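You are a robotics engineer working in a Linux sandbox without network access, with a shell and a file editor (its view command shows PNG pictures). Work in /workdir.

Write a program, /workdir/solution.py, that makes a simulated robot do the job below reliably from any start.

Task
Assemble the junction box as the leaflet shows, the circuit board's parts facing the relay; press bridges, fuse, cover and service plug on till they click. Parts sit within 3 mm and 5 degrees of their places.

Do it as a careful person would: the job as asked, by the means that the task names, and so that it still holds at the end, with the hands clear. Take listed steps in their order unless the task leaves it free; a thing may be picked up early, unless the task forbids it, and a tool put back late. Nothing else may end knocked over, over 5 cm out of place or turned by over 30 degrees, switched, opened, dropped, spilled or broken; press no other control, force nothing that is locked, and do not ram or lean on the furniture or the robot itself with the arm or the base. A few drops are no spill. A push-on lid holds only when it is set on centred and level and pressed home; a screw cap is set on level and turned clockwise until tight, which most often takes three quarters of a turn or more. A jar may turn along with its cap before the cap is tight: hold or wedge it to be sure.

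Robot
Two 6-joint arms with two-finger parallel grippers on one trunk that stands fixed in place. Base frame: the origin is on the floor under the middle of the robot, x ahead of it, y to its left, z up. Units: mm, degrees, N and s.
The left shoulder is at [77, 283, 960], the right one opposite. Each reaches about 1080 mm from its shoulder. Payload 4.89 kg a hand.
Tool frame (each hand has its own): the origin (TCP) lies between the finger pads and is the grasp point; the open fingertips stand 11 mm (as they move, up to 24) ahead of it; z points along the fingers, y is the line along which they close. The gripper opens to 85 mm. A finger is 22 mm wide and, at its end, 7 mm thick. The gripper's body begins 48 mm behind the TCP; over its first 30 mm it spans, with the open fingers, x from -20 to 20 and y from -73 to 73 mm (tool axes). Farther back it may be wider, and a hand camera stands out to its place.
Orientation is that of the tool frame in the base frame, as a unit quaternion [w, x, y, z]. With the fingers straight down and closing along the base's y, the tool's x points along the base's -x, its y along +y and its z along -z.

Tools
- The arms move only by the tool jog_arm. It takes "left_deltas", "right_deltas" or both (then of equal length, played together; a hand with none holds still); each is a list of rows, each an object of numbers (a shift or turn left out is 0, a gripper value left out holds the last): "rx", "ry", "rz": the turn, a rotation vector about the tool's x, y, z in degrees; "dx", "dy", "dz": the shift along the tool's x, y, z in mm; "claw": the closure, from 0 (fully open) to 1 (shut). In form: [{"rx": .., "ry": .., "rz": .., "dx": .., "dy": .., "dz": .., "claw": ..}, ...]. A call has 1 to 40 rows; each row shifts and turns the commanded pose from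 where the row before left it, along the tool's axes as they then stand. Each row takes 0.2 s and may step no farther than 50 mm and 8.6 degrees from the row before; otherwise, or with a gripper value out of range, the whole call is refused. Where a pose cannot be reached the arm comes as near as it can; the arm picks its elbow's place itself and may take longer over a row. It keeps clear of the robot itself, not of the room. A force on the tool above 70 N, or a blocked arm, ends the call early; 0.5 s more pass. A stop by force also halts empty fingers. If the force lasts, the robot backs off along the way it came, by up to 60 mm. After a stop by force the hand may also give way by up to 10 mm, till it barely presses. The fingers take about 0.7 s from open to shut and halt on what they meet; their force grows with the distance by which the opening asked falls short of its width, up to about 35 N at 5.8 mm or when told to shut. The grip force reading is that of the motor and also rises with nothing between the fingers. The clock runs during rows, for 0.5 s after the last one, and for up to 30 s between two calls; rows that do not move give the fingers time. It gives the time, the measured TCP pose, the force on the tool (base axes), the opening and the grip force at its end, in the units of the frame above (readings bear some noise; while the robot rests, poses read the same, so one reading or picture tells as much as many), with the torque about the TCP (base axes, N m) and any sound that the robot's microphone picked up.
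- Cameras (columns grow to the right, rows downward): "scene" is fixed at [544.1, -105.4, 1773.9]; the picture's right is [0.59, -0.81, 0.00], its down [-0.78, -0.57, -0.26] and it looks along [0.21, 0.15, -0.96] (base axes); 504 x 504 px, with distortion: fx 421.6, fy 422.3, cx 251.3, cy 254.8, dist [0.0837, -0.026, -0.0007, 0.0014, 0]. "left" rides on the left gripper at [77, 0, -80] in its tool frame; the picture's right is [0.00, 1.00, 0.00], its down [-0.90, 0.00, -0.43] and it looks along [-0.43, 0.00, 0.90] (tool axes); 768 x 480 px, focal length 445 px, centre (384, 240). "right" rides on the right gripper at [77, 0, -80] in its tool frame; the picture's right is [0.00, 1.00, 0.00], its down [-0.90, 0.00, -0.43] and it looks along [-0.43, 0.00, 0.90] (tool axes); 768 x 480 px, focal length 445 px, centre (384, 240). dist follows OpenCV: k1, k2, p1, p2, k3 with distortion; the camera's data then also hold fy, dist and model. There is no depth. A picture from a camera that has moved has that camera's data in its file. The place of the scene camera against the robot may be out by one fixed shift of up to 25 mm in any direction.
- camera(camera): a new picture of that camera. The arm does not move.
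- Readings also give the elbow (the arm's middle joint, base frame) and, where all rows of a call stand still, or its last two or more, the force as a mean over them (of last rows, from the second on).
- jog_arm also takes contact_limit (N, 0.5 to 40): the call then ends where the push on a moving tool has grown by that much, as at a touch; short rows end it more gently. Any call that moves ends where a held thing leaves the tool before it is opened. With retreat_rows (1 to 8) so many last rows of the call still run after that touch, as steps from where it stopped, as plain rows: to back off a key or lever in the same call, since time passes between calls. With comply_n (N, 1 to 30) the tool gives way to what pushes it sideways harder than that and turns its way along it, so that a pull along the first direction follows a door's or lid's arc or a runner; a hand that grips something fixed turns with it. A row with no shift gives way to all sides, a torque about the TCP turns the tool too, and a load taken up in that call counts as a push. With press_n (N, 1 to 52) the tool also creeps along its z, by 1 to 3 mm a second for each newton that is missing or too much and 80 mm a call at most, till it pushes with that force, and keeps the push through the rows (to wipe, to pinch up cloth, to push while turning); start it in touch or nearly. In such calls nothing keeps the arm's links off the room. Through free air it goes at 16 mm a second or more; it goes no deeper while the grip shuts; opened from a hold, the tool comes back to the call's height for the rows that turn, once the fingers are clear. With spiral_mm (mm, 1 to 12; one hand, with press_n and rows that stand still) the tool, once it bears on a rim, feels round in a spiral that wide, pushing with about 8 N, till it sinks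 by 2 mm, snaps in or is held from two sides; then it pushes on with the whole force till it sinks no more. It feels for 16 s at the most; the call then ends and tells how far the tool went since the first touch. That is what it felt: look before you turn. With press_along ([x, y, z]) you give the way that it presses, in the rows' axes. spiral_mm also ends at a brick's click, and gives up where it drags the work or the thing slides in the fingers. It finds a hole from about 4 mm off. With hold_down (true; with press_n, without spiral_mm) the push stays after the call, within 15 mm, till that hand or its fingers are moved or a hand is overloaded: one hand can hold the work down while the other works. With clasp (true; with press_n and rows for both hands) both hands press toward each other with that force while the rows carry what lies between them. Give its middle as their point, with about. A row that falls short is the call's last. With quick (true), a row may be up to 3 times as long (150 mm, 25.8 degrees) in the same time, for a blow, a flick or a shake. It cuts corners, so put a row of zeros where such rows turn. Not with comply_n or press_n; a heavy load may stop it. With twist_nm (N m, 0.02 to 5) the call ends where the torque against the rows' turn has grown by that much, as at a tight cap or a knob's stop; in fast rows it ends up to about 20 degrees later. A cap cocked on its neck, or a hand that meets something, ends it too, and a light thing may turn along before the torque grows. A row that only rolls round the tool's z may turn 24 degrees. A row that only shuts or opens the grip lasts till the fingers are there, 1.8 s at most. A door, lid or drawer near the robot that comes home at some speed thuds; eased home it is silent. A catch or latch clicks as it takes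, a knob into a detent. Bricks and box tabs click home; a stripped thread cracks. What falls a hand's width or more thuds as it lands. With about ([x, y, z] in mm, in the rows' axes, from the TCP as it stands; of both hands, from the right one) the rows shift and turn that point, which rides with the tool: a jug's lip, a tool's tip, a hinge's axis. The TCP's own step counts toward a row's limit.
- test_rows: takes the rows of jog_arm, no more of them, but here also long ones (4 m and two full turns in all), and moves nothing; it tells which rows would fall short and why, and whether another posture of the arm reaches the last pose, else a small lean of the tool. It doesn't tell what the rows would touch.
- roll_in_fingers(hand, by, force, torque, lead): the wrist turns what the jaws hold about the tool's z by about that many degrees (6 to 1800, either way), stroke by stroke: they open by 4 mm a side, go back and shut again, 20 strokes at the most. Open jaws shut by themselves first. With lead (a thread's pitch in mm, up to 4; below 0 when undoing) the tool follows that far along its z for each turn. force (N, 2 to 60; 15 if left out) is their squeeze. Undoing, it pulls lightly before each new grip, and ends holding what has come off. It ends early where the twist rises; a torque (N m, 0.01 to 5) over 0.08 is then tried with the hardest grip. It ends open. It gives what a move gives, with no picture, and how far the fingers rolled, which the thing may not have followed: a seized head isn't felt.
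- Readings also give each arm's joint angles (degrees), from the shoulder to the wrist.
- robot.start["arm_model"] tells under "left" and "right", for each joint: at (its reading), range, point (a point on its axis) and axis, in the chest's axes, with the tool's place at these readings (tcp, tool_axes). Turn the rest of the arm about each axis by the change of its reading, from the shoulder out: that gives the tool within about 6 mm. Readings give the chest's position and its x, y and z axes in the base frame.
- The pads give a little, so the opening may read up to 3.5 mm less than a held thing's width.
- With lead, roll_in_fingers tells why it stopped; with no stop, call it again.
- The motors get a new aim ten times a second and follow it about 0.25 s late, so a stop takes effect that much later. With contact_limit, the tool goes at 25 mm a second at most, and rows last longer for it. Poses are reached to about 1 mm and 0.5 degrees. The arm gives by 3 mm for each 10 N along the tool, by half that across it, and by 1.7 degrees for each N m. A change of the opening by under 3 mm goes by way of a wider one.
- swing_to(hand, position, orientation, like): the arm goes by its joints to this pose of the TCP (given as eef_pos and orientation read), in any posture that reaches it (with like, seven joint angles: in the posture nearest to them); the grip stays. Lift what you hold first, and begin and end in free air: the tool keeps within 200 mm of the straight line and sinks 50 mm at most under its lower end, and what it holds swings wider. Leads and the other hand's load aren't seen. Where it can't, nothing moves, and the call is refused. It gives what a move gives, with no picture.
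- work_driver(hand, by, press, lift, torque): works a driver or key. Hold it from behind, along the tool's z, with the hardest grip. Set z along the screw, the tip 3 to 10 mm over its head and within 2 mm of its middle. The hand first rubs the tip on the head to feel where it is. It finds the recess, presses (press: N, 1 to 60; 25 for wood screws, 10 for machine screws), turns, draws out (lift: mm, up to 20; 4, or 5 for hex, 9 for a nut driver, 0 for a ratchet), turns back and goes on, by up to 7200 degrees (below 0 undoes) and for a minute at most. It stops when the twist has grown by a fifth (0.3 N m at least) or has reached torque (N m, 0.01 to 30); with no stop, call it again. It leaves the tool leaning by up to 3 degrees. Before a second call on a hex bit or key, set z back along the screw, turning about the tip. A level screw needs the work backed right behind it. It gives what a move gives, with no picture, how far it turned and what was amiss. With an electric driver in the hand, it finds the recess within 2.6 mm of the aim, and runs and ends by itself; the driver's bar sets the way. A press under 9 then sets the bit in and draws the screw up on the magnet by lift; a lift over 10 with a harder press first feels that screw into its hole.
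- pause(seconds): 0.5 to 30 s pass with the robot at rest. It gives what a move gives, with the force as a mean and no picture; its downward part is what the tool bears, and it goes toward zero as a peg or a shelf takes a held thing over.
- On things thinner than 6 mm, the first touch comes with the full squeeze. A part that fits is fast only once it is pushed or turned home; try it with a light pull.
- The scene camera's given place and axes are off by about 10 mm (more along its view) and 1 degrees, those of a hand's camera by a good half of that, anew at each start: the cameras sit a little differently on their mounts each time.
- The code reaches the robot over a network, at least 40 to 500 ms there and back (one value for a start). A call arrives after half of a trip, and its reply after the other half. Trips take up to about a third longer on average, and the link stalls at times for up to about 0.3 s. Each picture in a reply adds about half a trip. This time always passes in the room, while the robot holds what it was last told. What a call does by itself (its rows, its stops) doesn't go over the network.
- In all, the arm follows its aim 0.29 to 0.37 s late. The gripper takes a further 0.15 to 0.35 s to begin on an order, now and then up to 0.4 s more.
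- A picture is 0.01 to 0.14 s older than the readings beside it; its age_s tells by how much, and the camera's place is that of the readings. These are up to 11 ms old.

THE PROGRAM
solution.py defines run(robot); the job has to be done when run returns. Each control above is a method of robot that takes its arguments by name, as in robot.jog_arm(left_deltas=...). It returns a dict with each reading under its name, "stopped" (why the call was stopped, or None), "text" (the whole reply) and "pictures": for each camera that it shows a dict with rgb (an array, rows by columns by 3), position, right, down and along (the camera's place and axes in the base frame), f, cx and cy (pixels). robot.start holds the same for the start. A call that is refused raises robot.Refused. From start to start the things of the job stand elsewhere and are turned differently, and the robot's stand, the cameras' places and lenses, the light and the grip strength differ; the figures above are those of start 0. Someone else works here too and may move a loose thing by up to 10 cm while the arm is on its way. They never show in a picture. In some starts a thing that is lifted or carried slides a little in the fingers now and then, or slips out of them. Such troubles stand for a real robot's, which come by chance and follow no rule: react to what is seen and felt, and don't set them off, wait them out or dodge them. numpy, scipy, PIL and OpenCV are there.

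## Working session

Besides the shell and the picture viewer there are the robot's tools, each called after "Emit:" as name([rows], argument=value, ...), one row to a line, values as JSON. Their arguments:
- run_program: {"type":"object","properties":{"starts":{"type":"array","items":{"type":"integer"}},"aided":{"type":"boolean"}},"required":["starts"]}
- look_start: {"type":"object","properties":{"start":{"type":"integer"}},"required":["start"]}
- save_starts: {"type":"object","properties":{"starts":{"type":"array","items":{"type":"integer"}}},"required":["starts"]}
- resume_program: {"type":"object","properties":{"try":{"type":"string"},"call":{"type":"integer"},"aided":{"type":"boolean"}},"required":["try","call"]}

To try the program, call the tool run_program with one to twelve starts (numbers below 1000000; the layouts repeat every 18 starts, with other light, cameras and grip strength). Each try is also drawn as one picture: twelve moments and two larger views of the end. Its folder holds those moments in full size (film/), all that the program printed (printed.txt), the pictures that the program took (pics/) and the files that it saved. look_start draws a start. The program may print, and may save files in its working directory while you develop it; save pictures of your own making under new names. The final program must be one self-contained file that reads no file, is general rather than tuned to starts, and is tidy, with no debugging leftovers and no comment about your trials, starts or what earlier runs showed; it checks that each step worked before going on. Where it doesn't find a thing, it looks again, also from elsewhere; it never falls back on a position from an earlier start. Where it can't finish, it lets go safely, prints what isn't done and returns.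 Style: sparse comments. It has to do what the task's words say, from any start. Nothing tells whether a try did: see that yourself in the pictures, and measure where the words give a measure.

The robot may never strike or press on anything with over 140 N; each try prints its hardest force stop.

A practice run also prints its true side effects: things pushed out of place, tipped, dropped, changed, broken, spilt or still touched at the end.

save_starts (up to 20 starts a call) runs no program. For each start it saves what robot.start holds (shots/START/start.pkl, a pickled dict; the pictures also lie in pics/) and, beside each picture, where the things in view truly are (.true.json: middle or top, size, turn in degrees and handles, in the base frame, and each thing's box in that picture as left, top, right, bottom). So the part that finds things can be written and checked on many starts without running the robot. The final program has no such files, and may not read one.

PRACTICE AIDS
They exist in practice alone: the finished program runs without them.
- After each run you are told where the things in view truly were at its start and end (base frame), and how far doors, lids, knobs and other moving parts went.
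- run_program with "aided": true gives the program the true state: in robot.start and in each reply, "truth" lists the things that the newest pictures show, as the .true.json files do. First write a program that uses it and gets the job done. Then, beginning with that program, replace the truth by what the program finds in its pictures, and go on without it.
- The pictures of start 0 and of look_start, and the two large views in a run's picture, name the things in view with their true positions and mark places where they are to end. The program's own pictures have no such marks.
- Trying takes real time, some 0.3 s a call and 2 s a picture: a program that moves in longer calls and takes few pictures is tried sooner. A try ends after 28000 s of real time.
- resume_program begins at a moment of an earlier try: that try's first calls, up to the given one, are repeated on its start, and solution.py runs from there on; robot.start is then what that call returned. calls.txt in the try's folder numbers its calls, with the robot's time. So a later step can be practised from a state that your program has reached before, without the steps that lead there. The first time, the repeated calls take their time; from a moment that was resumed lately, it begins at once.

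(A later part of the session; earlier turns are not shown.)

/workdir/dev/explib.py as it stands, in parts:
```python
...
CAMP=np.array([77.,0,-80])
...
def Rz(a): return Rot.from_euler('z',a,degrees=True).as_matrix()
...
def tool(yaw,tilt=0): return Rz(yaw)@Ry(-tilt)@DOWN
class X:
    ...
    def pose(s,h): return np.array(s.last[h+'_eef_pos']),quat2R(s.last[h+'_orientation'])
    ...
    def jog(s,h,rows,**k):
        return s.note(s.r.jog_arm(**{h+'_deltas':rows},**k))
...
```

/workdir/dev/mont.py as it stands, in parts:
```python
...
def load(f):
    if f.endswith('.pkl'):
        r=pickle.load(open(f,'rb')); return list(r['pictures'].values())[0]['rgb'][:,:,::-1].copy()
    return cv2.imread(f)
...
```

Emit:
run_program(starts=[17])

```text
start 17: the program ran to its end; ended at 67 s after 52 calls; force stops 0; side effects: none; picture: runs/005_start17/film.png
truly, at the start (base frame, mm): junction box base middle [663.0, 59.0, 775.0], turned 2.0 degrees; black contactor middle [768.0, -87.0, 766.0], turned 18.0 degrees; black contactor middle [753.0, -360.0, 766.0], turned -3.0 degrees; blue relay middle [646.0, -87.0, 757.0], turned 113.0 degrees; gold resistor middle [597.0, -256.0, 754.0], turned 9.0 degrees; green circuit board middle [889.0, 240.0, 771.0], turned -88.0 degrees; white fuse middle [709.0, -196.0, 755.0], turned -123.0 degrees; copper bridge middle [844.0, -292.0, 749.0], turned -126.0 degrees; copper bridge middle [631.0, -146.0, 749.0], turned -38.0 degrees; clear cover middle [628.0, 336.0, 783.0], turned -87.0 degrees; orange service plug middle [501.0, 12.0, 765.0], turned 89.0 degrees; board holder middle [894.0, 240.0, 748.0], turned -88.0 degrees; leaflet middle [944.0, -34.0, 873.0], turned -89.0 degrees
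truly, at the end (base frame, mm): junction box base middle [663.0, 59.0, 775.0], turned 2.0 degrees; black contactor middle [768.0, -87.0, 766.0], turned 18.0 degrees; black contactor middle [753.0, -360.0, 766.0], turned -3.0 degrees; blue relay middle [646.0, -87.0, 757.0], turned 113.0 degrees; gold resistor middle [597.0, -256.0, 754.0], turned 9.0 degrees; green circuit board middle [889.0, 240.0, 771.0], turned -88.0 degrees; white fuse middle [709.0, -196.0, 755.0], turned -123.0 degrees; copper bridge middle [844.0, -292.0, 749.0], turned -126.0 degrees; copper bridge middle [631.0, -146.0, 749.0], turned -38.0 degrees; clear cover middle [628.0, 336.0, 783.0], turned -87.0 degrees; orange service plug middle [501.0, 12.0, 765.0], turned 89.0 degrees; leaflet middle [944.0, -34.0, 873.0], turned -89.0 degrees; board holder middle [894.0, 240.0, 748.0], turned -88.0 degrees
 0.4] [0. 0. 0.] dt 2.7 
[0.5 0.  0. ] 1 0 0 [] e [ 0.1 -0.8  0.3] [-0.    0.11 -0.  ] dt 1.0 
[0.5 0.  0. ] 1 0 0 [] e [-0.7 -0.8  0.5] [0. 0. 0.] dt 0.9 
[0.5 0.  0. ] 1 0 0 [] e [-1.2 -0.8  0.4] [0. 0. 0.] dt 0.9 
[0.5 0.  0. ] 1 0 0 [] e [-1.   0.   0.4] [0. 0. 0.] dt 0.9 
[-0.5  0.   0. ] 1 0 0 [] e [ 0.4 -0.3  0.2] [0. 0. 0.] dt 0.9 
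[-0.5  0.   0. ] 1 0 0 [] e [-0.1  0.2  0.4] [0. 0. 0.] dt 1.0 
[-0.5  0.   0. ] 1 0 0 [] e [0.5 0.2 0.4] [0. 0. 0.] dt 0.9 
[-0.5  0.   0. ] 1 0 0 [] e [0.9 0.2 0.4] [0. 0. 0.] dt 0.9 
[-0.5  0.   0. ] 1 0 0 [] e [ 0.2 -0.4 -0.5] [0. 0. 0.] dt 0.9 
[0.  0.5 0. ] 1 0 0 [] e [0.4 0.2 0.3] [0. 0. 0.] dt 0.9 
[0.  0.5 0. ] 1 0 0 [] e [-0.5  0.1  0.3] [0. 0. 0.] dt 1.0 
[0.  0.5 0. ] 1 0 0 [] e [-0.4 -0.4  0.3] [0. 0. 0.] dt 0.9 
[0.  0.5 0. ] 1 0 0 [] e [-0.4 -0.9  0.3] [0. 0. 0.] dt 0.9 
[ 0.  -0.5  0. ] 1 0 0 [] e [-0.4 -0.4  0.3] [0. 0. 0.] dt 0.9 
[ 0.  -0.5  0. ] 1 0 0 [] e [-0.4  0.1  0.3] [0. 0. 0.] dt 0.9 
[ 0.  -0.5  0. ] 1 0 0 [] e [-0.4  0.6  0.3] [0. 0. 0.] dt 0.9 
[ 0.  -0.5  0. ] 1 0 0 [] e [ 0.1 -0.3  0.3] [0. 0. 0.] dt 1.0 
[ 0.  -0.5  0. ] 1 0 0 [] e [0.1 0.3 0.3] [0. 0. 0.] dt 0.9 
[0. 0. 3.] 1 0 0 [] e [ 0.8 -0.3  0.5] [0. 0. 0.] dt 1.0 
[0. 0. 3.] 1 0 0 [] e [0.2 0.  0.5] [0. 0. 0.] dt 0.9 
[0. 0. 3.] 1 0 0 [] e [-0.6  0.7 -0.4] [0. 0. 0.] dt 0.9 
[ 0.  0. -3.] 1 0 0 [] e [-0.3  0.5  0.4] [0. 0. 0.] dt 0.9 
[ 0.  0. -3.] 1 0 0 [] e [-0.1  1.6  0.2] [0. 0. 0.] dt 0.9 
[ 0.  0. -3.] 1 0 0 [] e [0.3 0.2 0.4] [0. 0. 0.] dt 1.0 
[0. 0. 0.] 1 0 0.5 [] e [-0.4  0.7  0.1] [-0.    0.   -0.04] dt 0.9 
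[0. 0. 0.] 1 0 0.5 [] e [-0.3 -0.8  0.5] [-0.    0.    0.03] dt 0.9 
[0. 0. 0.] 1 0 0.5 [] e [-0.8  0.9  0.6] [-0.    0.   -0.01] dt 0.9 
[0. 0. 0.] 1 0 -0.5 [] e [-1.2 -0.1  0.5] [-0.    0.    0.03] dt 0.9 
[0. 0. 0.] 1 0 -0.5 [] e [-1.2  0.   0.6] [-0.    0.   -0.04] dt 1.0 
[0. 0. 0.] 1 0 -0.5 [] e [-1.3  0.  -0.5] [-0. -0.  0.] dt 0.9 
[  0.   0. -20.] 10 0 0 ['contact_limit'] e [-0.1 -0.2  0.5] [-0. -0.  0.] dt 2.7 
[ 0.  0. 20.] 2 0 0 [] e [ 0.   0.7 -0.8] [-0. -0.  0.] dt 1.1 
[  0.   0. -20.] 4 0 0 ['contact_limit'] e [-0.2  0.1 -0.1] [-0. -0.  0.] dt 1.6 
0.1 77.1 0.1 1.3 [695.1, -165.5, 950.0]
0.3 59.1 0.0 1.3 [695.1, -165.5, 950.0]
0.5 42.5 0.0 1.3 [695.1, -165.5, 950.0]
0.6 34.6 0.1 1.3 [695.1, -165.5, 950.0]
0.7 25.0 0.1 1.4 [695.1, -165.5, 950.0]
0.8 17.0 0.1 1.3 [695.1, -165.5, 950.0]
0.9 8.4 0.0 1.3 [695.1, -165.5, 950.0]
1.0 0.1 24.3 1.1 [695.1, -165.5, 950.0]
0.5 42.9 0.0 1.6 [695.1, -165.5, 950.0]
```

```bash
cd /workdir; head -11 runs/005_start17/printed.txt; cat runs/004_start17/pics/000_left.true.json 2>/dev/null | head -c 300; ls runs/004_start17/pics | head -20
```

```text
[ 100.  100. -100.] 4 0 0 [] e [1.4 0.6 1.5] [-0.11  0.23 -0.  ] dt 1.5 
[0. 0. 0.] 0 3 0 [] e [ 2.3 -0.2  1.3] [0. 0. 0.] dt 1.4 
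[  0. 100.   0.] 3 0 0 [] e [-1.4  1.   1.2] [-0.11  0.11 -0.  ] dt 1.3 
[0. 0. 0.] 0 3 0 [] e [-1.3  0.5  1.3] [0. 0. 0.] dt 1.3 
[   0. -100.    0.] 10 0 0 [] e [-0.3  0.3  0.2] [ 0.11 -0.    0.  ] dt 2.7 
[  0. 100.   0.] 10 0 0 [] e [-0.1 -0.4 -0.3] [-0.    0.11 -0.  ] dt 2.8 
[-100.    0.    0.] 10 0 0 [] e [-0.2  0.3 -0.7] [0. 0. 0.] dt 2.7 
[100.   0.   0.] 10 0 0 [] e [ 0.3 -0.6  0.2] [-0.    0.11 -0.  ] dt 2.7 
[  0.   0. -50.] 10 0 0 [] e [-0.2 -0.9  0.1] [-0.    0.11 -0.  ] dt 2.7 
[ 0.  0. 50.] 10 0 0 [] e [-0.6 -1.2  0.4] [0. 0. 0.] dt 2.7 
[0.5 0.  0. ] 1 0 0 [] e [ 0.1 -0.8  0.3] [-0.    0.11 -0.  ] dt 1.0 
000_left.json
000_left.png
000_right.json
000_right.png
000_scene.json
000_scene.png
004_left.json
004_left.png
007_left.json
007_left.png
009_left.json
009_left.png
011_left.json
011_left.png
014_left.json
014_left.png
016_left.json
016_left.png
018_left.json
018_left.png
```

```bash
cd /workdir; cat >> dev/explib.py <<'EOF'

def ik(h,p,R):
    s=1 if h=='left' else -1
    z=R[:,2]; W=np.array(p)-242*z-np.array([60,420*s,960.])
    rho=np.hypot(W[0],W[1])
    if rho<200: return None
    phi=np.arctan2(W[1],W[0])+s*np.arcsin(134/rho)
    u=np.array([np.cos(phi),np.sin(phi),0]); n=np.array([-u[1],u[0],0])
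    a=np.cross(z,n); a/=np.linalg.norm(a)
    w=W-100*a; D=np.hypot(w@u,w[2])
    roll=np.degrees(np.arctan2(a@R[:,1],-a@R[:,0]))
    return D,roll,np.degrees(phi)
class Y(X):
    def __init__(s,robot):
        X.__init__(s,robot); s.cmd={h:s.pose(h) for h in ('left','right')}
    def goto(s,h,p,R=None,step=40,claw=None,quiet=True,**k):
        p0,R0=s.cmd[h]; p=np.array(p,float)
        if R is None: R=R0
        r0,r1=ik(h,p0,R0)[1],ik(h,p,R)[1]
        if abs(r1-r0)>120:
            mid=(p0+p)/2; mid[2]=max(p0[2],p[2])
            best=min((tool(y) for y in range(-180,180,5)),key=lambda T:abs(ik(h,mid,T)[1]-(r0+r1)/2))
            s.goto(h,mid,best); return s.goto(h,p,R,step,claw,quiet,**k)
        rows=s.rows(p0,R0,p,R,step,claw=claw)
        for i in range(0,len(rows),40): r=s.jog(h,rows[i:i+40],**k)
        p1,R1=s.pose(h); s.cmd[h]=(p,R)
        if r['stopped'] or np.linalg.norm(p1-p)>8: s.cmd[h]=(p1,R1); quiet=False
        if not quiet: print('goto',h,p.round(1),'err',(p1-p).round(1),'F',r[h+'_ft_force'],'t',r['clock'],r['stopped'])
        return r
    def snap(s,cam,name):
        s.jog(cam if cam!='scene' else 'left',[{}])
        return X.snap(s,cam,name)
EOF
cat > dev/e3.py <<'EOF'
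def run(robot):
    x=Y(robot)
    def ok(h,p,R):
        q=ik(h,p,R)
        if q is None or q[0]>800 or abs(q[1])>165: return False
        for t in ([0,0,11],[0,73,-48],[0,-73,-48],[100,0,-80],[0,0,-150],[0,0,-280]):
            w=p+R@np.array(t,float)
            if w[2]<815: return False
            if w[0]>830+(w[2]-740)*0.5-70 and -320<w[1]<250 and w[2]<1080: return False
            if abs(w[0]-628)<120 and abs(w[1]-336)<165 and w[2]<850: return False
        return True
    def orbit(h,name,c,views):
        k=0
        for dist,yaw,tilt in views:
            R=tool(yaw,tilt); al=R@np.array([-0.4292,0,0.9032])
            p=np.array(c,float)-al*dist-R@CAMP
            if not ok(h,p,R): continue
            cur=x.cmd[h][0]
            if np.linalg.norm(cur-p)>120: x.goto(h,cur+[0,0,max(0,900-cur[2])]); x.goto(h,[p[0],p[1],max(p[2],900)],R)
            x.goto(h,p,R); x.snap(h,f'{name}_{h[0]}{k:02d}'); k+=1
        print(name,h,k)
    x.goto('left',[550,480,1080])
    small=[(175,y,0) for y in (-135,-45,45,135)]+[(200,y,28) for y in (150,90,30,-30,-90,-150)]+[(190,0,-25)]
    def rel(v,d): return sorted([(a,(y+d+180)%360-180,t) for a,y,t in v],key=lambda q:(q[2],q[1]*(1 if q[2]==0 else -1)))
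    orbit('right','contactor',[753,-360,770],rel(small,-3))
    orbit('right','resistor',[597,-256,757],rel(small,9))
    orbit('right','fuse',[709,-196,757],rel(small,57))
    orbit('right','bridge',[631,-146,755],rel(small,-38))
    orbit('right','relay',[646,-87,760],rel(small,23))
    orbit('right','plug',[501,12,770],rel(small,0))
    big=[(300,y,0) for y in (-135,-90,-45,0,45,90,135)]+[(280,y,28) for y in (150,90,45,0,-45,-90,-150)]
    orbit('right','base',[663,59,760],big)
    x.goto('right',x.cmd['right'][0]+[0,0,80]); x.goto('right',[560,-450,1070],tool(0))
    orbit('left','base',[663,59,760],big+[(280,0,-25),(280,-90,-25)])
    orbit('left','tower',[661,102,800],rel(small,2))
    orbit('left','clips',[597,12,775],rel(small,2))
    orbit('left','cover',[628,336,800],[(a+30,y,t) for a,y,t in big]+[(300,0,-25)])
    orbit('left','board',[890,240,775],rel(small,2)+[(190,-60,10),(190,-120,0),(190,-90,28)])
    x.goto('left',x.cmd['left'][0]+[0,0,80])
EOF
cat dev/explib.py dev/e3.py > solution.py
```

```text
(no output)
```

Emit:
run_program(starts=[17], aided=true)

```text
start 17: the program ran to its end; ended at 484 s after 402 calls; force stops 0; side effects: none; picture: runs/006_start17/film.png
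truly, at the start (base frame, mm): junction box base middle [663.0, 59.0, 775.0], turned 2.0 degrees; black contactor middle [768.0, -87.0, 766.0], turned 18.0 degrees; black contactor middle [753.0, -360.0, 766.0], turned -3.0 degrees; blue relay middle [646.0, -87.0, 757.0], turned 113.0 degrees; gold resistor middle [597.0, -256.0, 754.0], turned 9.0 degrees; green circuit board middle [889.0, 240.0, 771.0], turned -88.0 degrees; white fuse middle [709.0, -196.0, 755.0], turned -123.0 degrees; copper bridge middle [844.0, -292.0, 749.0], turned -126.0 degrees; copper bridge middle [631.0, -146.0, 749.0], turned -38.0 degrees; clear cover middle [628.0, 336.0, 783.0], turned -87.0 degrees; orange service plug middle [501.0, 12.0, 765.0], turned 89.0 degrees; board holder middle [894.0, 240.0, 748.0], turned -88.0 degrees; leaflet middle [944.0, -34.0, 873.0], turned -89.0 degrees
truly, at the end (base frame, mm): junction box base middle [663.0, 59.0, 775.0], turned 2.0 degrees; black contactor middle [768.0, -87.0, 766.0], turned 18.0 degrees; black contactor middle [753.0, -360.0, 766.0], turned -3.0 degrees; blue relay middle [646.0, -87.0, 757.0], turned 113.0 degrees; gold resistor middle [597.0, -256.0, 754.0], turned 9.0 degrees; green circuit board middle [889.0, 240.0, 771.0], turned -88.0 degrees; white fuse middle [709.0, -196.0, 755.0], turned -123.0 degrees; copper bridge middle [844.0, -292.0, 749.0], turned -126.0 degrees; copper bridge middle [631.0, -146.0, 749.0], turned -38.0 degrees; clear cover middle [628.0, 336.0, 783.0], turned -87.0 degrees; orange service plug middle [501.0, 12.0, 765.0], turned 89.0 degrees; board holder middle [894.0, 240.0, 748.0], turned -88.0 degrees; leaflet middle [944.0, -34.0, 873.0], turned -89.0 degrees
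contactor right 10
resistor right 11
fuse right 8
bridge right 9
relay right 10
plug right 9
base right 11
goto right [ 560. -450. 1070.] err [ 4.3 -7.3 -1.1] F [-1.0, 0.3, 0.2] t 273.9 None
base left 14
tower left 10
clips left 10
cover left 15
board left 4
```

```bash
cd /workdir; cat > dev/crops.py <<'EOF'
import sys,pickle,cv2,numpy as np,glob
out,cols,w,h,sc=sys.argv[1],int(sys.argv[2]),int(sys.argv[3]),int(sys.argv[4]),float(sys.argv[5])
ims=[]
for f in sys.argv[6:]:
    r=pickle.load(open(f,'rb')); im=list(r['pictures'].values())[0]['rgb'][::-1,::-1,::-1]
    im=np.ascontiguousarray(im[240-h//2:240+h//2,384-w//2:384+w//2])
    im=(255*(im/255.)**0.7).astype(np.uint8)
    im=cv2.resize(im,None,fx=sc,fy=sc,interpolation=cv2.INTER_CUBIC)
    cv2.putText(im,f.split('_')[-1][:-4],(3,14),0,0.5,(0,255,255),1)
    ims.append(im)
while len(ims)%cols: ims.append(ims[0]*0)
cv2.imwrite(out,np.vstack([np.hstack(ims[i:i+cols]) for i in range(0,len(ims),cols)]))
EOF
R=runs/006_start17; python3 dev/crops.py tmp/a.png 5 200 200 1.5 $R/contactor_r*.pkl $R/resistor_r0[0-9].pkl;  python3 dev/crops.py tmp/b.png 5 200 180 1.5 $R/fuse_r0[0,1,4,5,6].pkl $R/bridge_r0[0,1,4,5,6].pkl $R/relay_r0[0,1,4,5,6].pkl $R/plug_r0[0,1,4,5,6].pkl
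```

```text
(no output)
```

View /workdir/tmp/a.png

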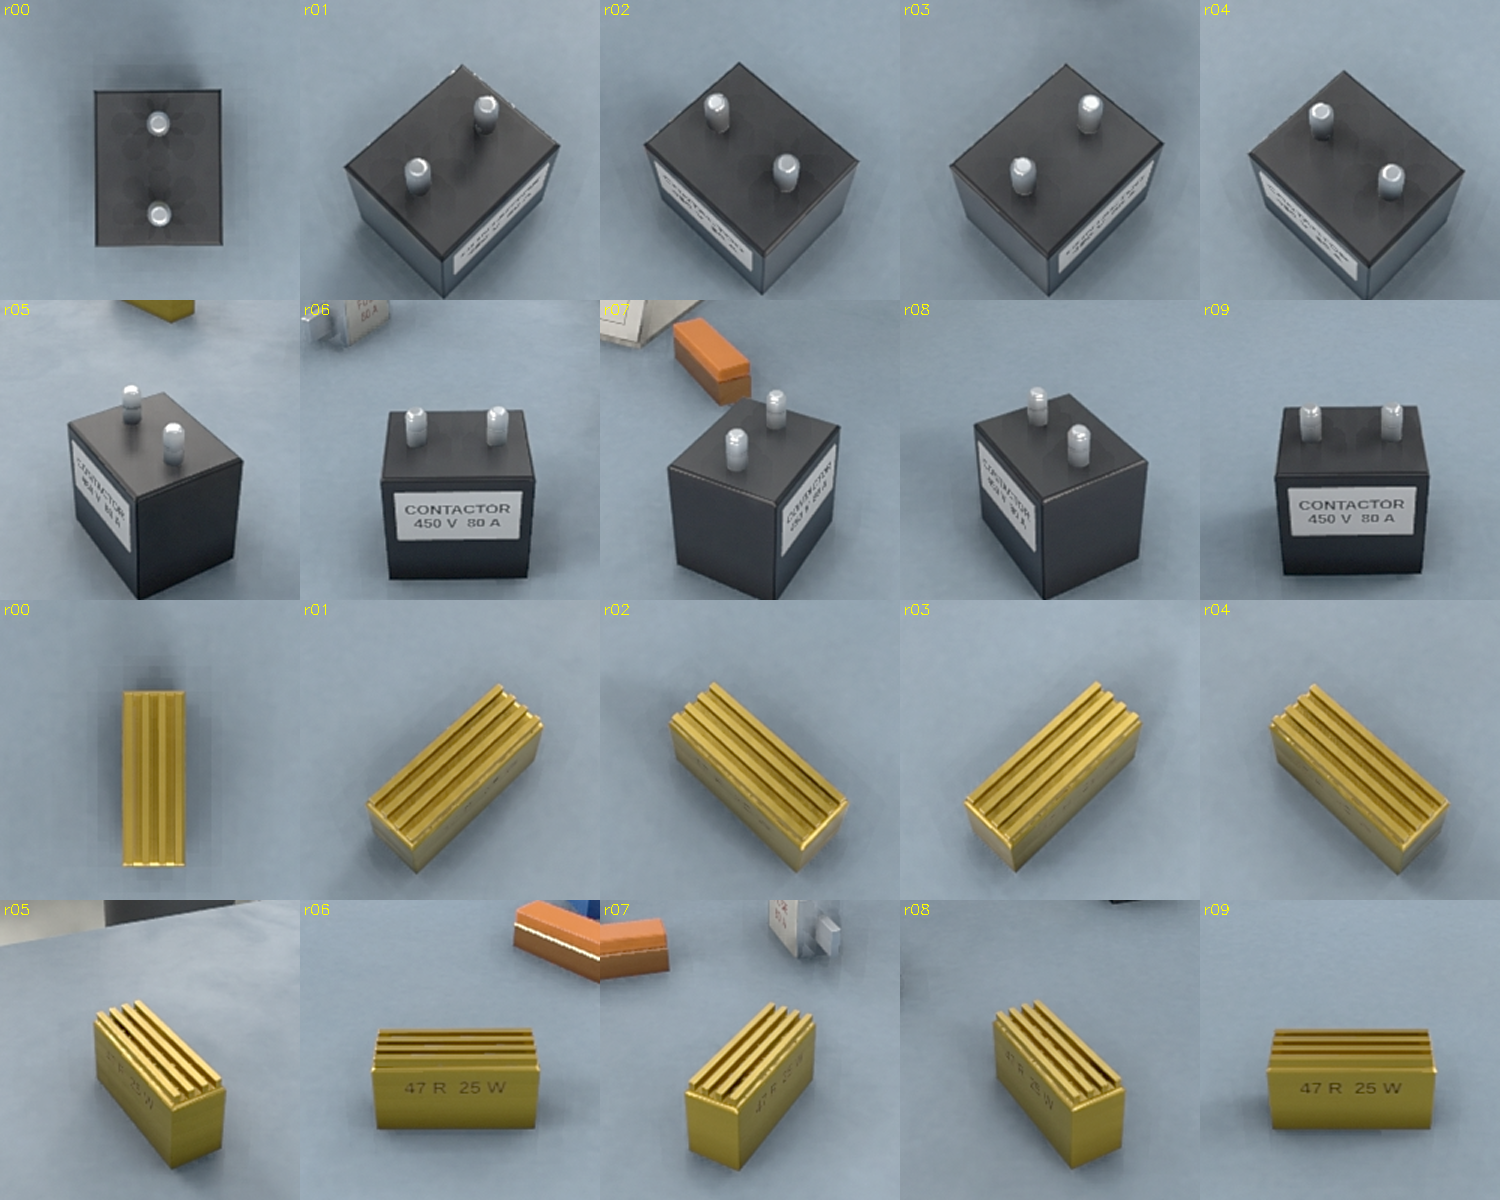

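View /workdir/tmp/b.png

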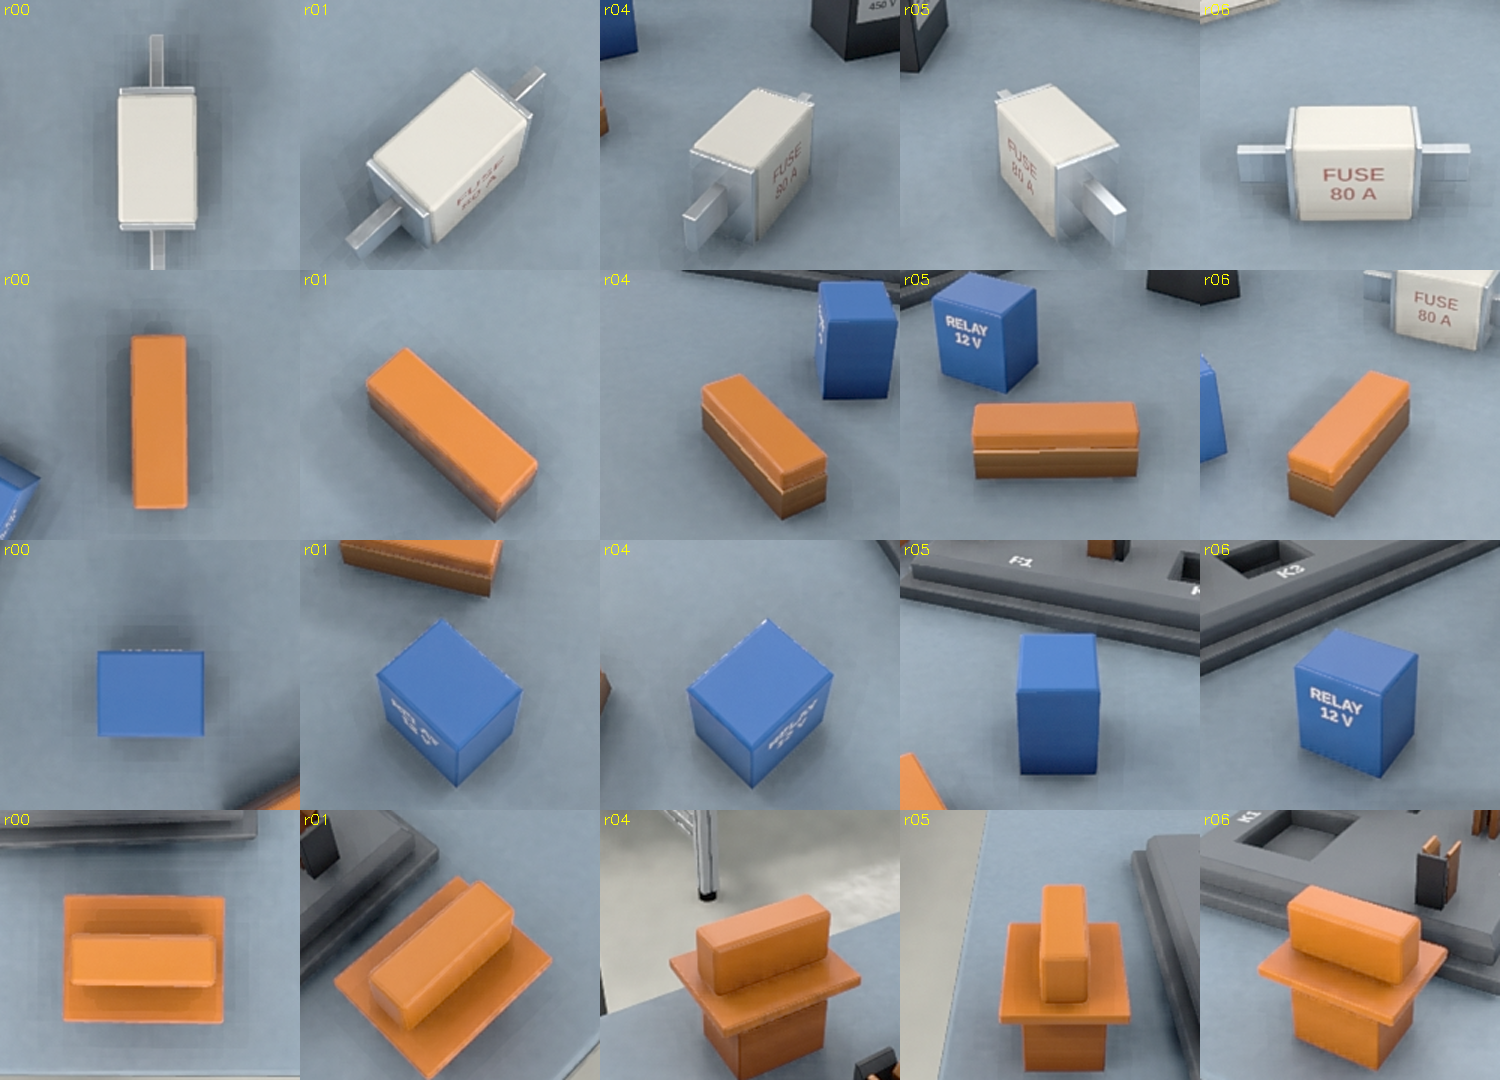

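```bash
cd /workdir; R=runs/006_start17; python3 dev/crops.py tmp/a.png 3 330 240 1.5 $R/tower_l0[0,5,6].pkl $R/clips_l0[0,5,6].pkl $R/board_l0[0-2].pkl;  python3 dev/crops.py tmp/b.png 3 500 380 1 $R/cover_l0[0,1,3,4,9].pkl $R/cover_l11.pkl
```

```text
(no output)
```

View /workdir/tmp/a.png

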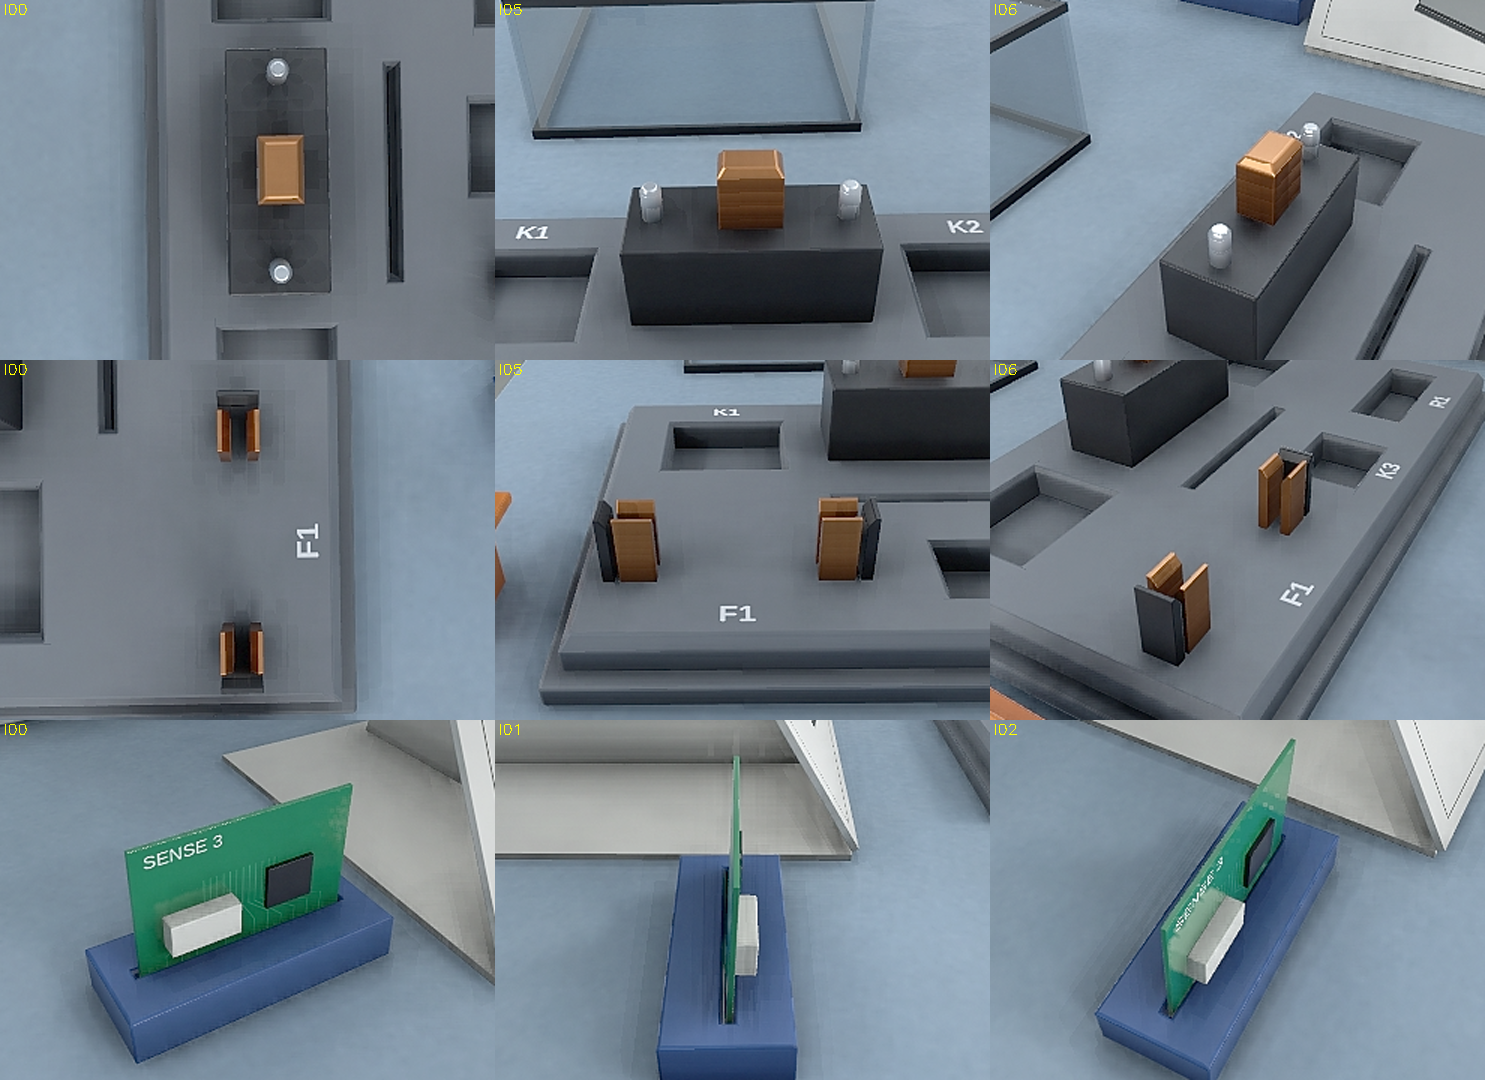

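View /workdir/tmp/b.png

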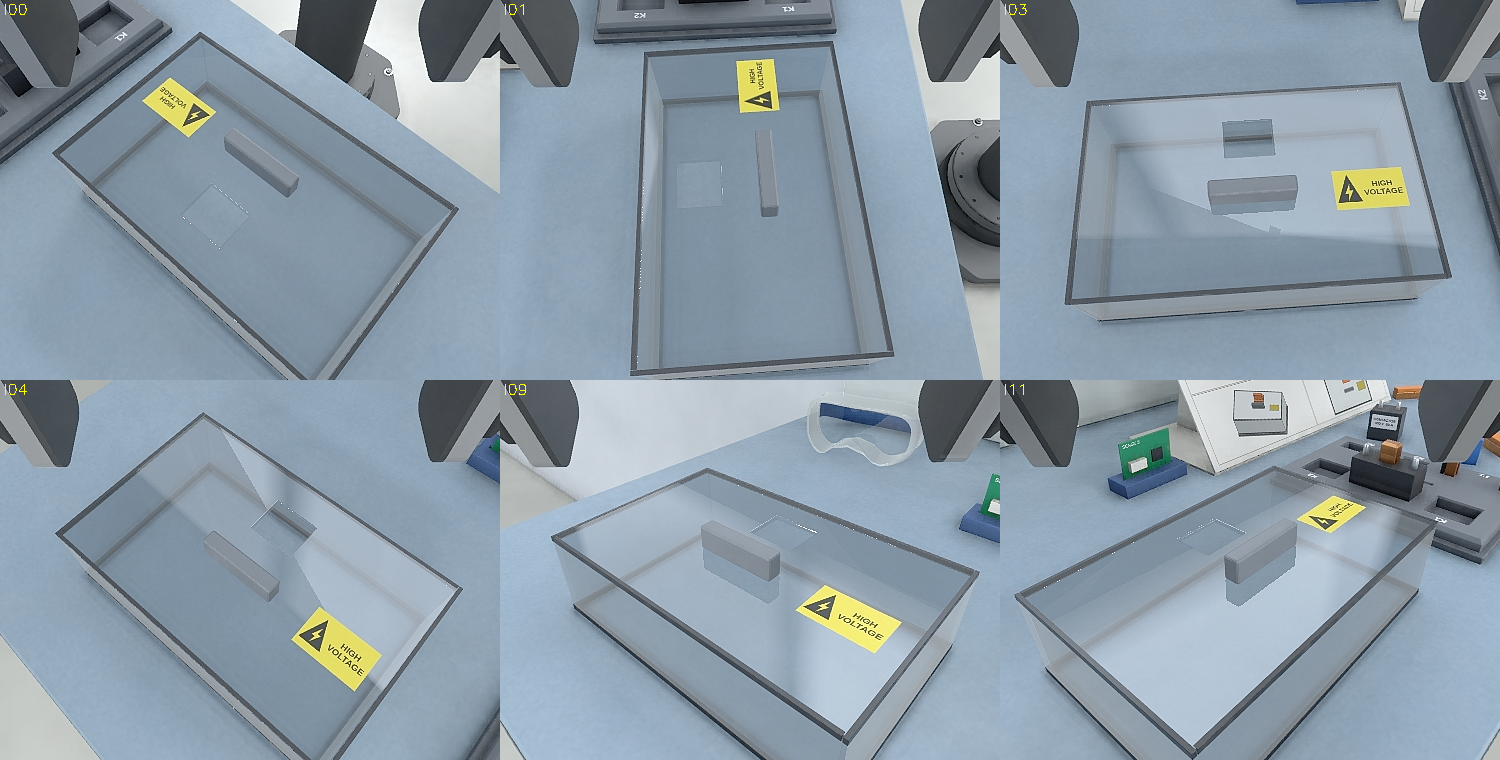

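```bash
cd /workdir; cat > dev/ba.py <<'EOF'
import pickle,glob,numpy as np,cv2,sys
from scipy.spatial.transform import Rotation as Rot
from scipy.optimize import least_squares
def loadv(f):
    r=pickle.load(open(f,'rb')); (h,p),=r['pictures'].items()
    R=np.stack([p['right'],p['down'],p['along']],1); U,_,V=np.linalg.svd(R)
    return dict(h=h,rgb=p['rgb'],R=U@V,t=np.array(p['position']),r=r,f=f)
if __name__=='__main__':
  for h in 'lr':
    vs=[loadv(f) for f in sorted(glob.glob(f'runs/006_start17/*_{h}[0-9]*.pkl')) if 'cover' not in f]
    print(h,len(vs))
    C=[]
    for v in vs:
        r=v['r']; q=r[v['h']+'_orientation']; T=Rot.from_quat([q[1],q[2],q[3],q[0]]).as_matrix()
        C.append(np.r_[T.T@(v['t']-r[v['h']+'_eef_pos']),(T.T@v['R']).ravel()])
    print(np.mean(C,0).round(4),np.std(C,0).round(4))
    sift=cv2.SIFT_create(1500,contrastThreshold=0.015)
    for v in vs:
        g=cv2.cvtColor(v['rgb'],cv2.COLOR_RGB2GRAY); m=np.full(g.shape,255,np.uint8); m[310:,:230]=0; m[310:,535:]=0
        k,d=sift.detectAndCompute(g,m); v['k']=np.array([a.pt for a in k])-0.25; v['d']=d
    M=[]
    bf=cv2.BFMatcher()
    for i in range(len(vs)):
        for j in range(i+1,len(vs)):
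            if vs[i]['R'][:,2]@vs[j]['R'][:,2]<0.72 or not 30<np.linalg.norm(vs[i]['t']-vs[j]['t'])<220: continue
            for a,b in bf.knnMatch(vs[i]['d'],vs[j]['d'],k=2):
                if a.distance<0.6*b.distance: M.append((i,j,*vs[i]['k'][a.queryIdx],*vs[j]['k'][a.trainIdx]))
    M=np.array(M); I,J=M[:,0].astype(int),M[:,1].astype(int)
    Rs=np.array([v['R'] for v in vs]); ts=np.array([v['t'] for v in vs])
    def res(x,sel):
        dR=Rot.from_rotvec(x[:3],degrees=True).as_matrix(); R=Rs@dR; t=ts+Rs@x[3:6]; f=445+x[6]
        def ray(k,uv):
            n=(uv-[383.5,239.5])/f; n=n*(1+x[7]*0.01*(n**2).sum(1,keepdims=True))
            d=np.einsum('nij,nj->ni',R[k],np.c_[n,np.ones(len(n))]); return d/np.linalg.norm(d,axis=1,keepdims=True)
        a,b=ray(I[sel],M[sel,2:4]),ray(J[sel],M[sel,4:6]); n=np.cross(a,b); n/=np.linalg.norm(n,axis=1,keepdims=True)
        return (n*(t[I[sel]]-t[J[sel]])).sum(1)
    sel=np.ones(len(M),bool); x=np.zeros(8)
    for fs in (3,1,0.3,0.15):
        x=least_squares(res,x,args=(sel,),loss='cauchy',f_scale=fs).x
    e=res(x,sel); print(len(M),x.round(3),'median mm',np.median(abs(e)),(abs(e)<0.5).mean())
    pm=[np.median(e[(I==i)&(J==j)]) for i,j in set(zip(I,J)) if ((I==i)&(J==j)).sum()>15]
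    print('pair medians rms',np.std(pm),len(pm))
    np.save(f'tmp/cal_{h}.npy',x)
EOF
time python3 dev/ba.py
```

```text
l 38
[ 7.70639e+01  3.16000e-02 -7.99374e+01 -7.00000e-04 -9.02500e-01
 -4.30700e-01  1.00000e+00 -4.00000e-04 -7.00000e-04  4.00000e-04
 -4.30700e-01  9.02500e-01] [0.3523 0.3359 0.1817 0.0009 0.0005 0.001  0.     0.001  0.0011 0.0012
 0.001  0.0005]
4156 [ 1.710e-01 -2.000e-03  7.370e-01  1.780e-01 -2.186e+00  6.311e+00
  8.620e-01 -1.230e-01] median mm 0.47243091036628004 0.5067372473532242
pair medians rms 14.677756239971618 126
r 68
[ 7.70143e+01  9.95000e-02 -8.03258e+01 -8.00000e-04 -9.02700e-01
 -4.30300e-01  1.00000e+00 -5.00000e-04 -8.00000e-04  6.00000e-04
 -4.30300e-01  9.02700e-01] [5.985e-01 6.463e-01 2.473e-01 8.000e-04 5.000e-04 1.000e-03 0.000e+00
 8.000e-04 1.100e-03 1.100e-03 1.000e-03 5.000e-04]
5476 [-0.051 -0.046  0.524  1.731  6.291 -8.493  1.139  0.109] median mm 7.406700504145185 0.34386413440467495
pair medians rms 36.77753181077177 118
real	0m21.828s
user	0m21.480s
sys	0m3.080s
```

```bash
cd /workdir; python3 - <<'EOF'
s=open('dev/ba.py').read()
s=s.replace("    for fs in (3,1,0.3,0.15):\n","    sel=abs(res(x,sel))<14\n    for fs in (3,1,0.5,0.3,0.15):\n")
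s=s.replace("loss='cauchy',f_scale=fs).x\n","loss='cauchy',f_scale=fs).x\n        sel=abs(res(x,np.ones(len(M),bool)))<max(2,fs*3)\n    I,J,M=I[sel],J[sel],M[sel]; sel=np.ones(len(M),bool)\n")
open('dev/ba.py','w').write(s)
EOF
time python3 dev/ba.py | grep -v e-0
```

```text
l 38
 0.001  0.0005]
pair medians rms 0.15204350670711575 66
r 68
2445 [-0.042 -0.036  0.526  1.685  6.324 -8.4    0.951  0.119] median mm 0.226162116318541 0.7693251533742331
pair medians rms 0.1677295246389973 43
real	0m21.388s
user	0m21.084s
sys	0m2.619s
```

```bash
cd /workdir; cat > dev/ortho.py <<'EOF'
import sys; sys.path.insert(0,'dev')
from ba import *
from explib import Rz
def cal(v):
    x=np.load(f"tmp/cal_{v['h'][0]}.npy"); v=dict(v)
    v['t']=v['t']+v['R']@x[3:6]; v['R']=v['R']@Rot.from_rotvec(x[:3],degrees=True).as_matrix(); return v
def ortho(v,o,ex,ey,xr,yr,s,grid=10):
    xs=np.arange(xr[0],xr[1],1/s); ys=np.arange(yr[1],yr[0],-1/s); X,Y=np.meshgrid(xs,ys)
    P=np.array(o)+X[...,None]*ex+Y[...,None]*ey; c=(P-v['t'])@v['R']
    im=cv2.remap(v['rgb'][:,:,::-1],(c[...,0]/c[...,2]*445+383.5).astype('f4'),(c[...,1]/c[...,2]*445+239.5).astype('f4'),cv2.INTER_CUBIC)
    im=(255*(im/255.)**0.6).astype(np.uint8); g=im.copy()
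    if grid:
        for x in range(int(np.ceil(xr[0]/grid))*grid,xr[1],grid):
            k=int(round((x-xr[0])*s)); cv2.line(g,(k,0),(k,5000),(0,255,255),1); cv2.putText(im,str(x),(k+1,10),0,0.35,(0,0,255))
        for y in range(int(np.ceil(yr[0]/grid))*grid,yr[1],grid):
            k=int(round((yr[1]-y)*s)); cv2.line(g,(0,k),(5000,k),(0,255,255),1); cv2.putText(im,str(y),(0,k-1),0,0.35,(0,0,255))
    return cv2.addWeighted(im,0.8,g,0.2,0)
D='runs/006_start17/'
if __name__=='__main__':
    R=Rz(2)
    vs=[cal(loadv(f)) for f in sorted(glob.glob(D+'base_l*.pkl'))]
    for z in np.arange(754,764,1.):
        ims=[ortho(v,[663,59,z],R[:,0],R[:,1],(60,100),(-75,-62),4,0).astype(float) for v in vs]
        print(z,np.std([i-i.mean() for i in ims],0).mean().round(2),end='; ')
    a=ortho(vs[-2],[663,59,760],R[:,0],R[:,1],(-135,135),(-90,90),5.5)
    cv2.imwrite('tmp/a.png',a)
EOF
python3 dev/ortho.py
```

```text
754.0 19.22; 755.0 17.83; 756.0 16.48; 757.0 15.43; 758.0 14.27; 759.0 13.07; 760.0 10.23; 761.0 11.64; 762.0 14.11; 763.0 15.0; 
```

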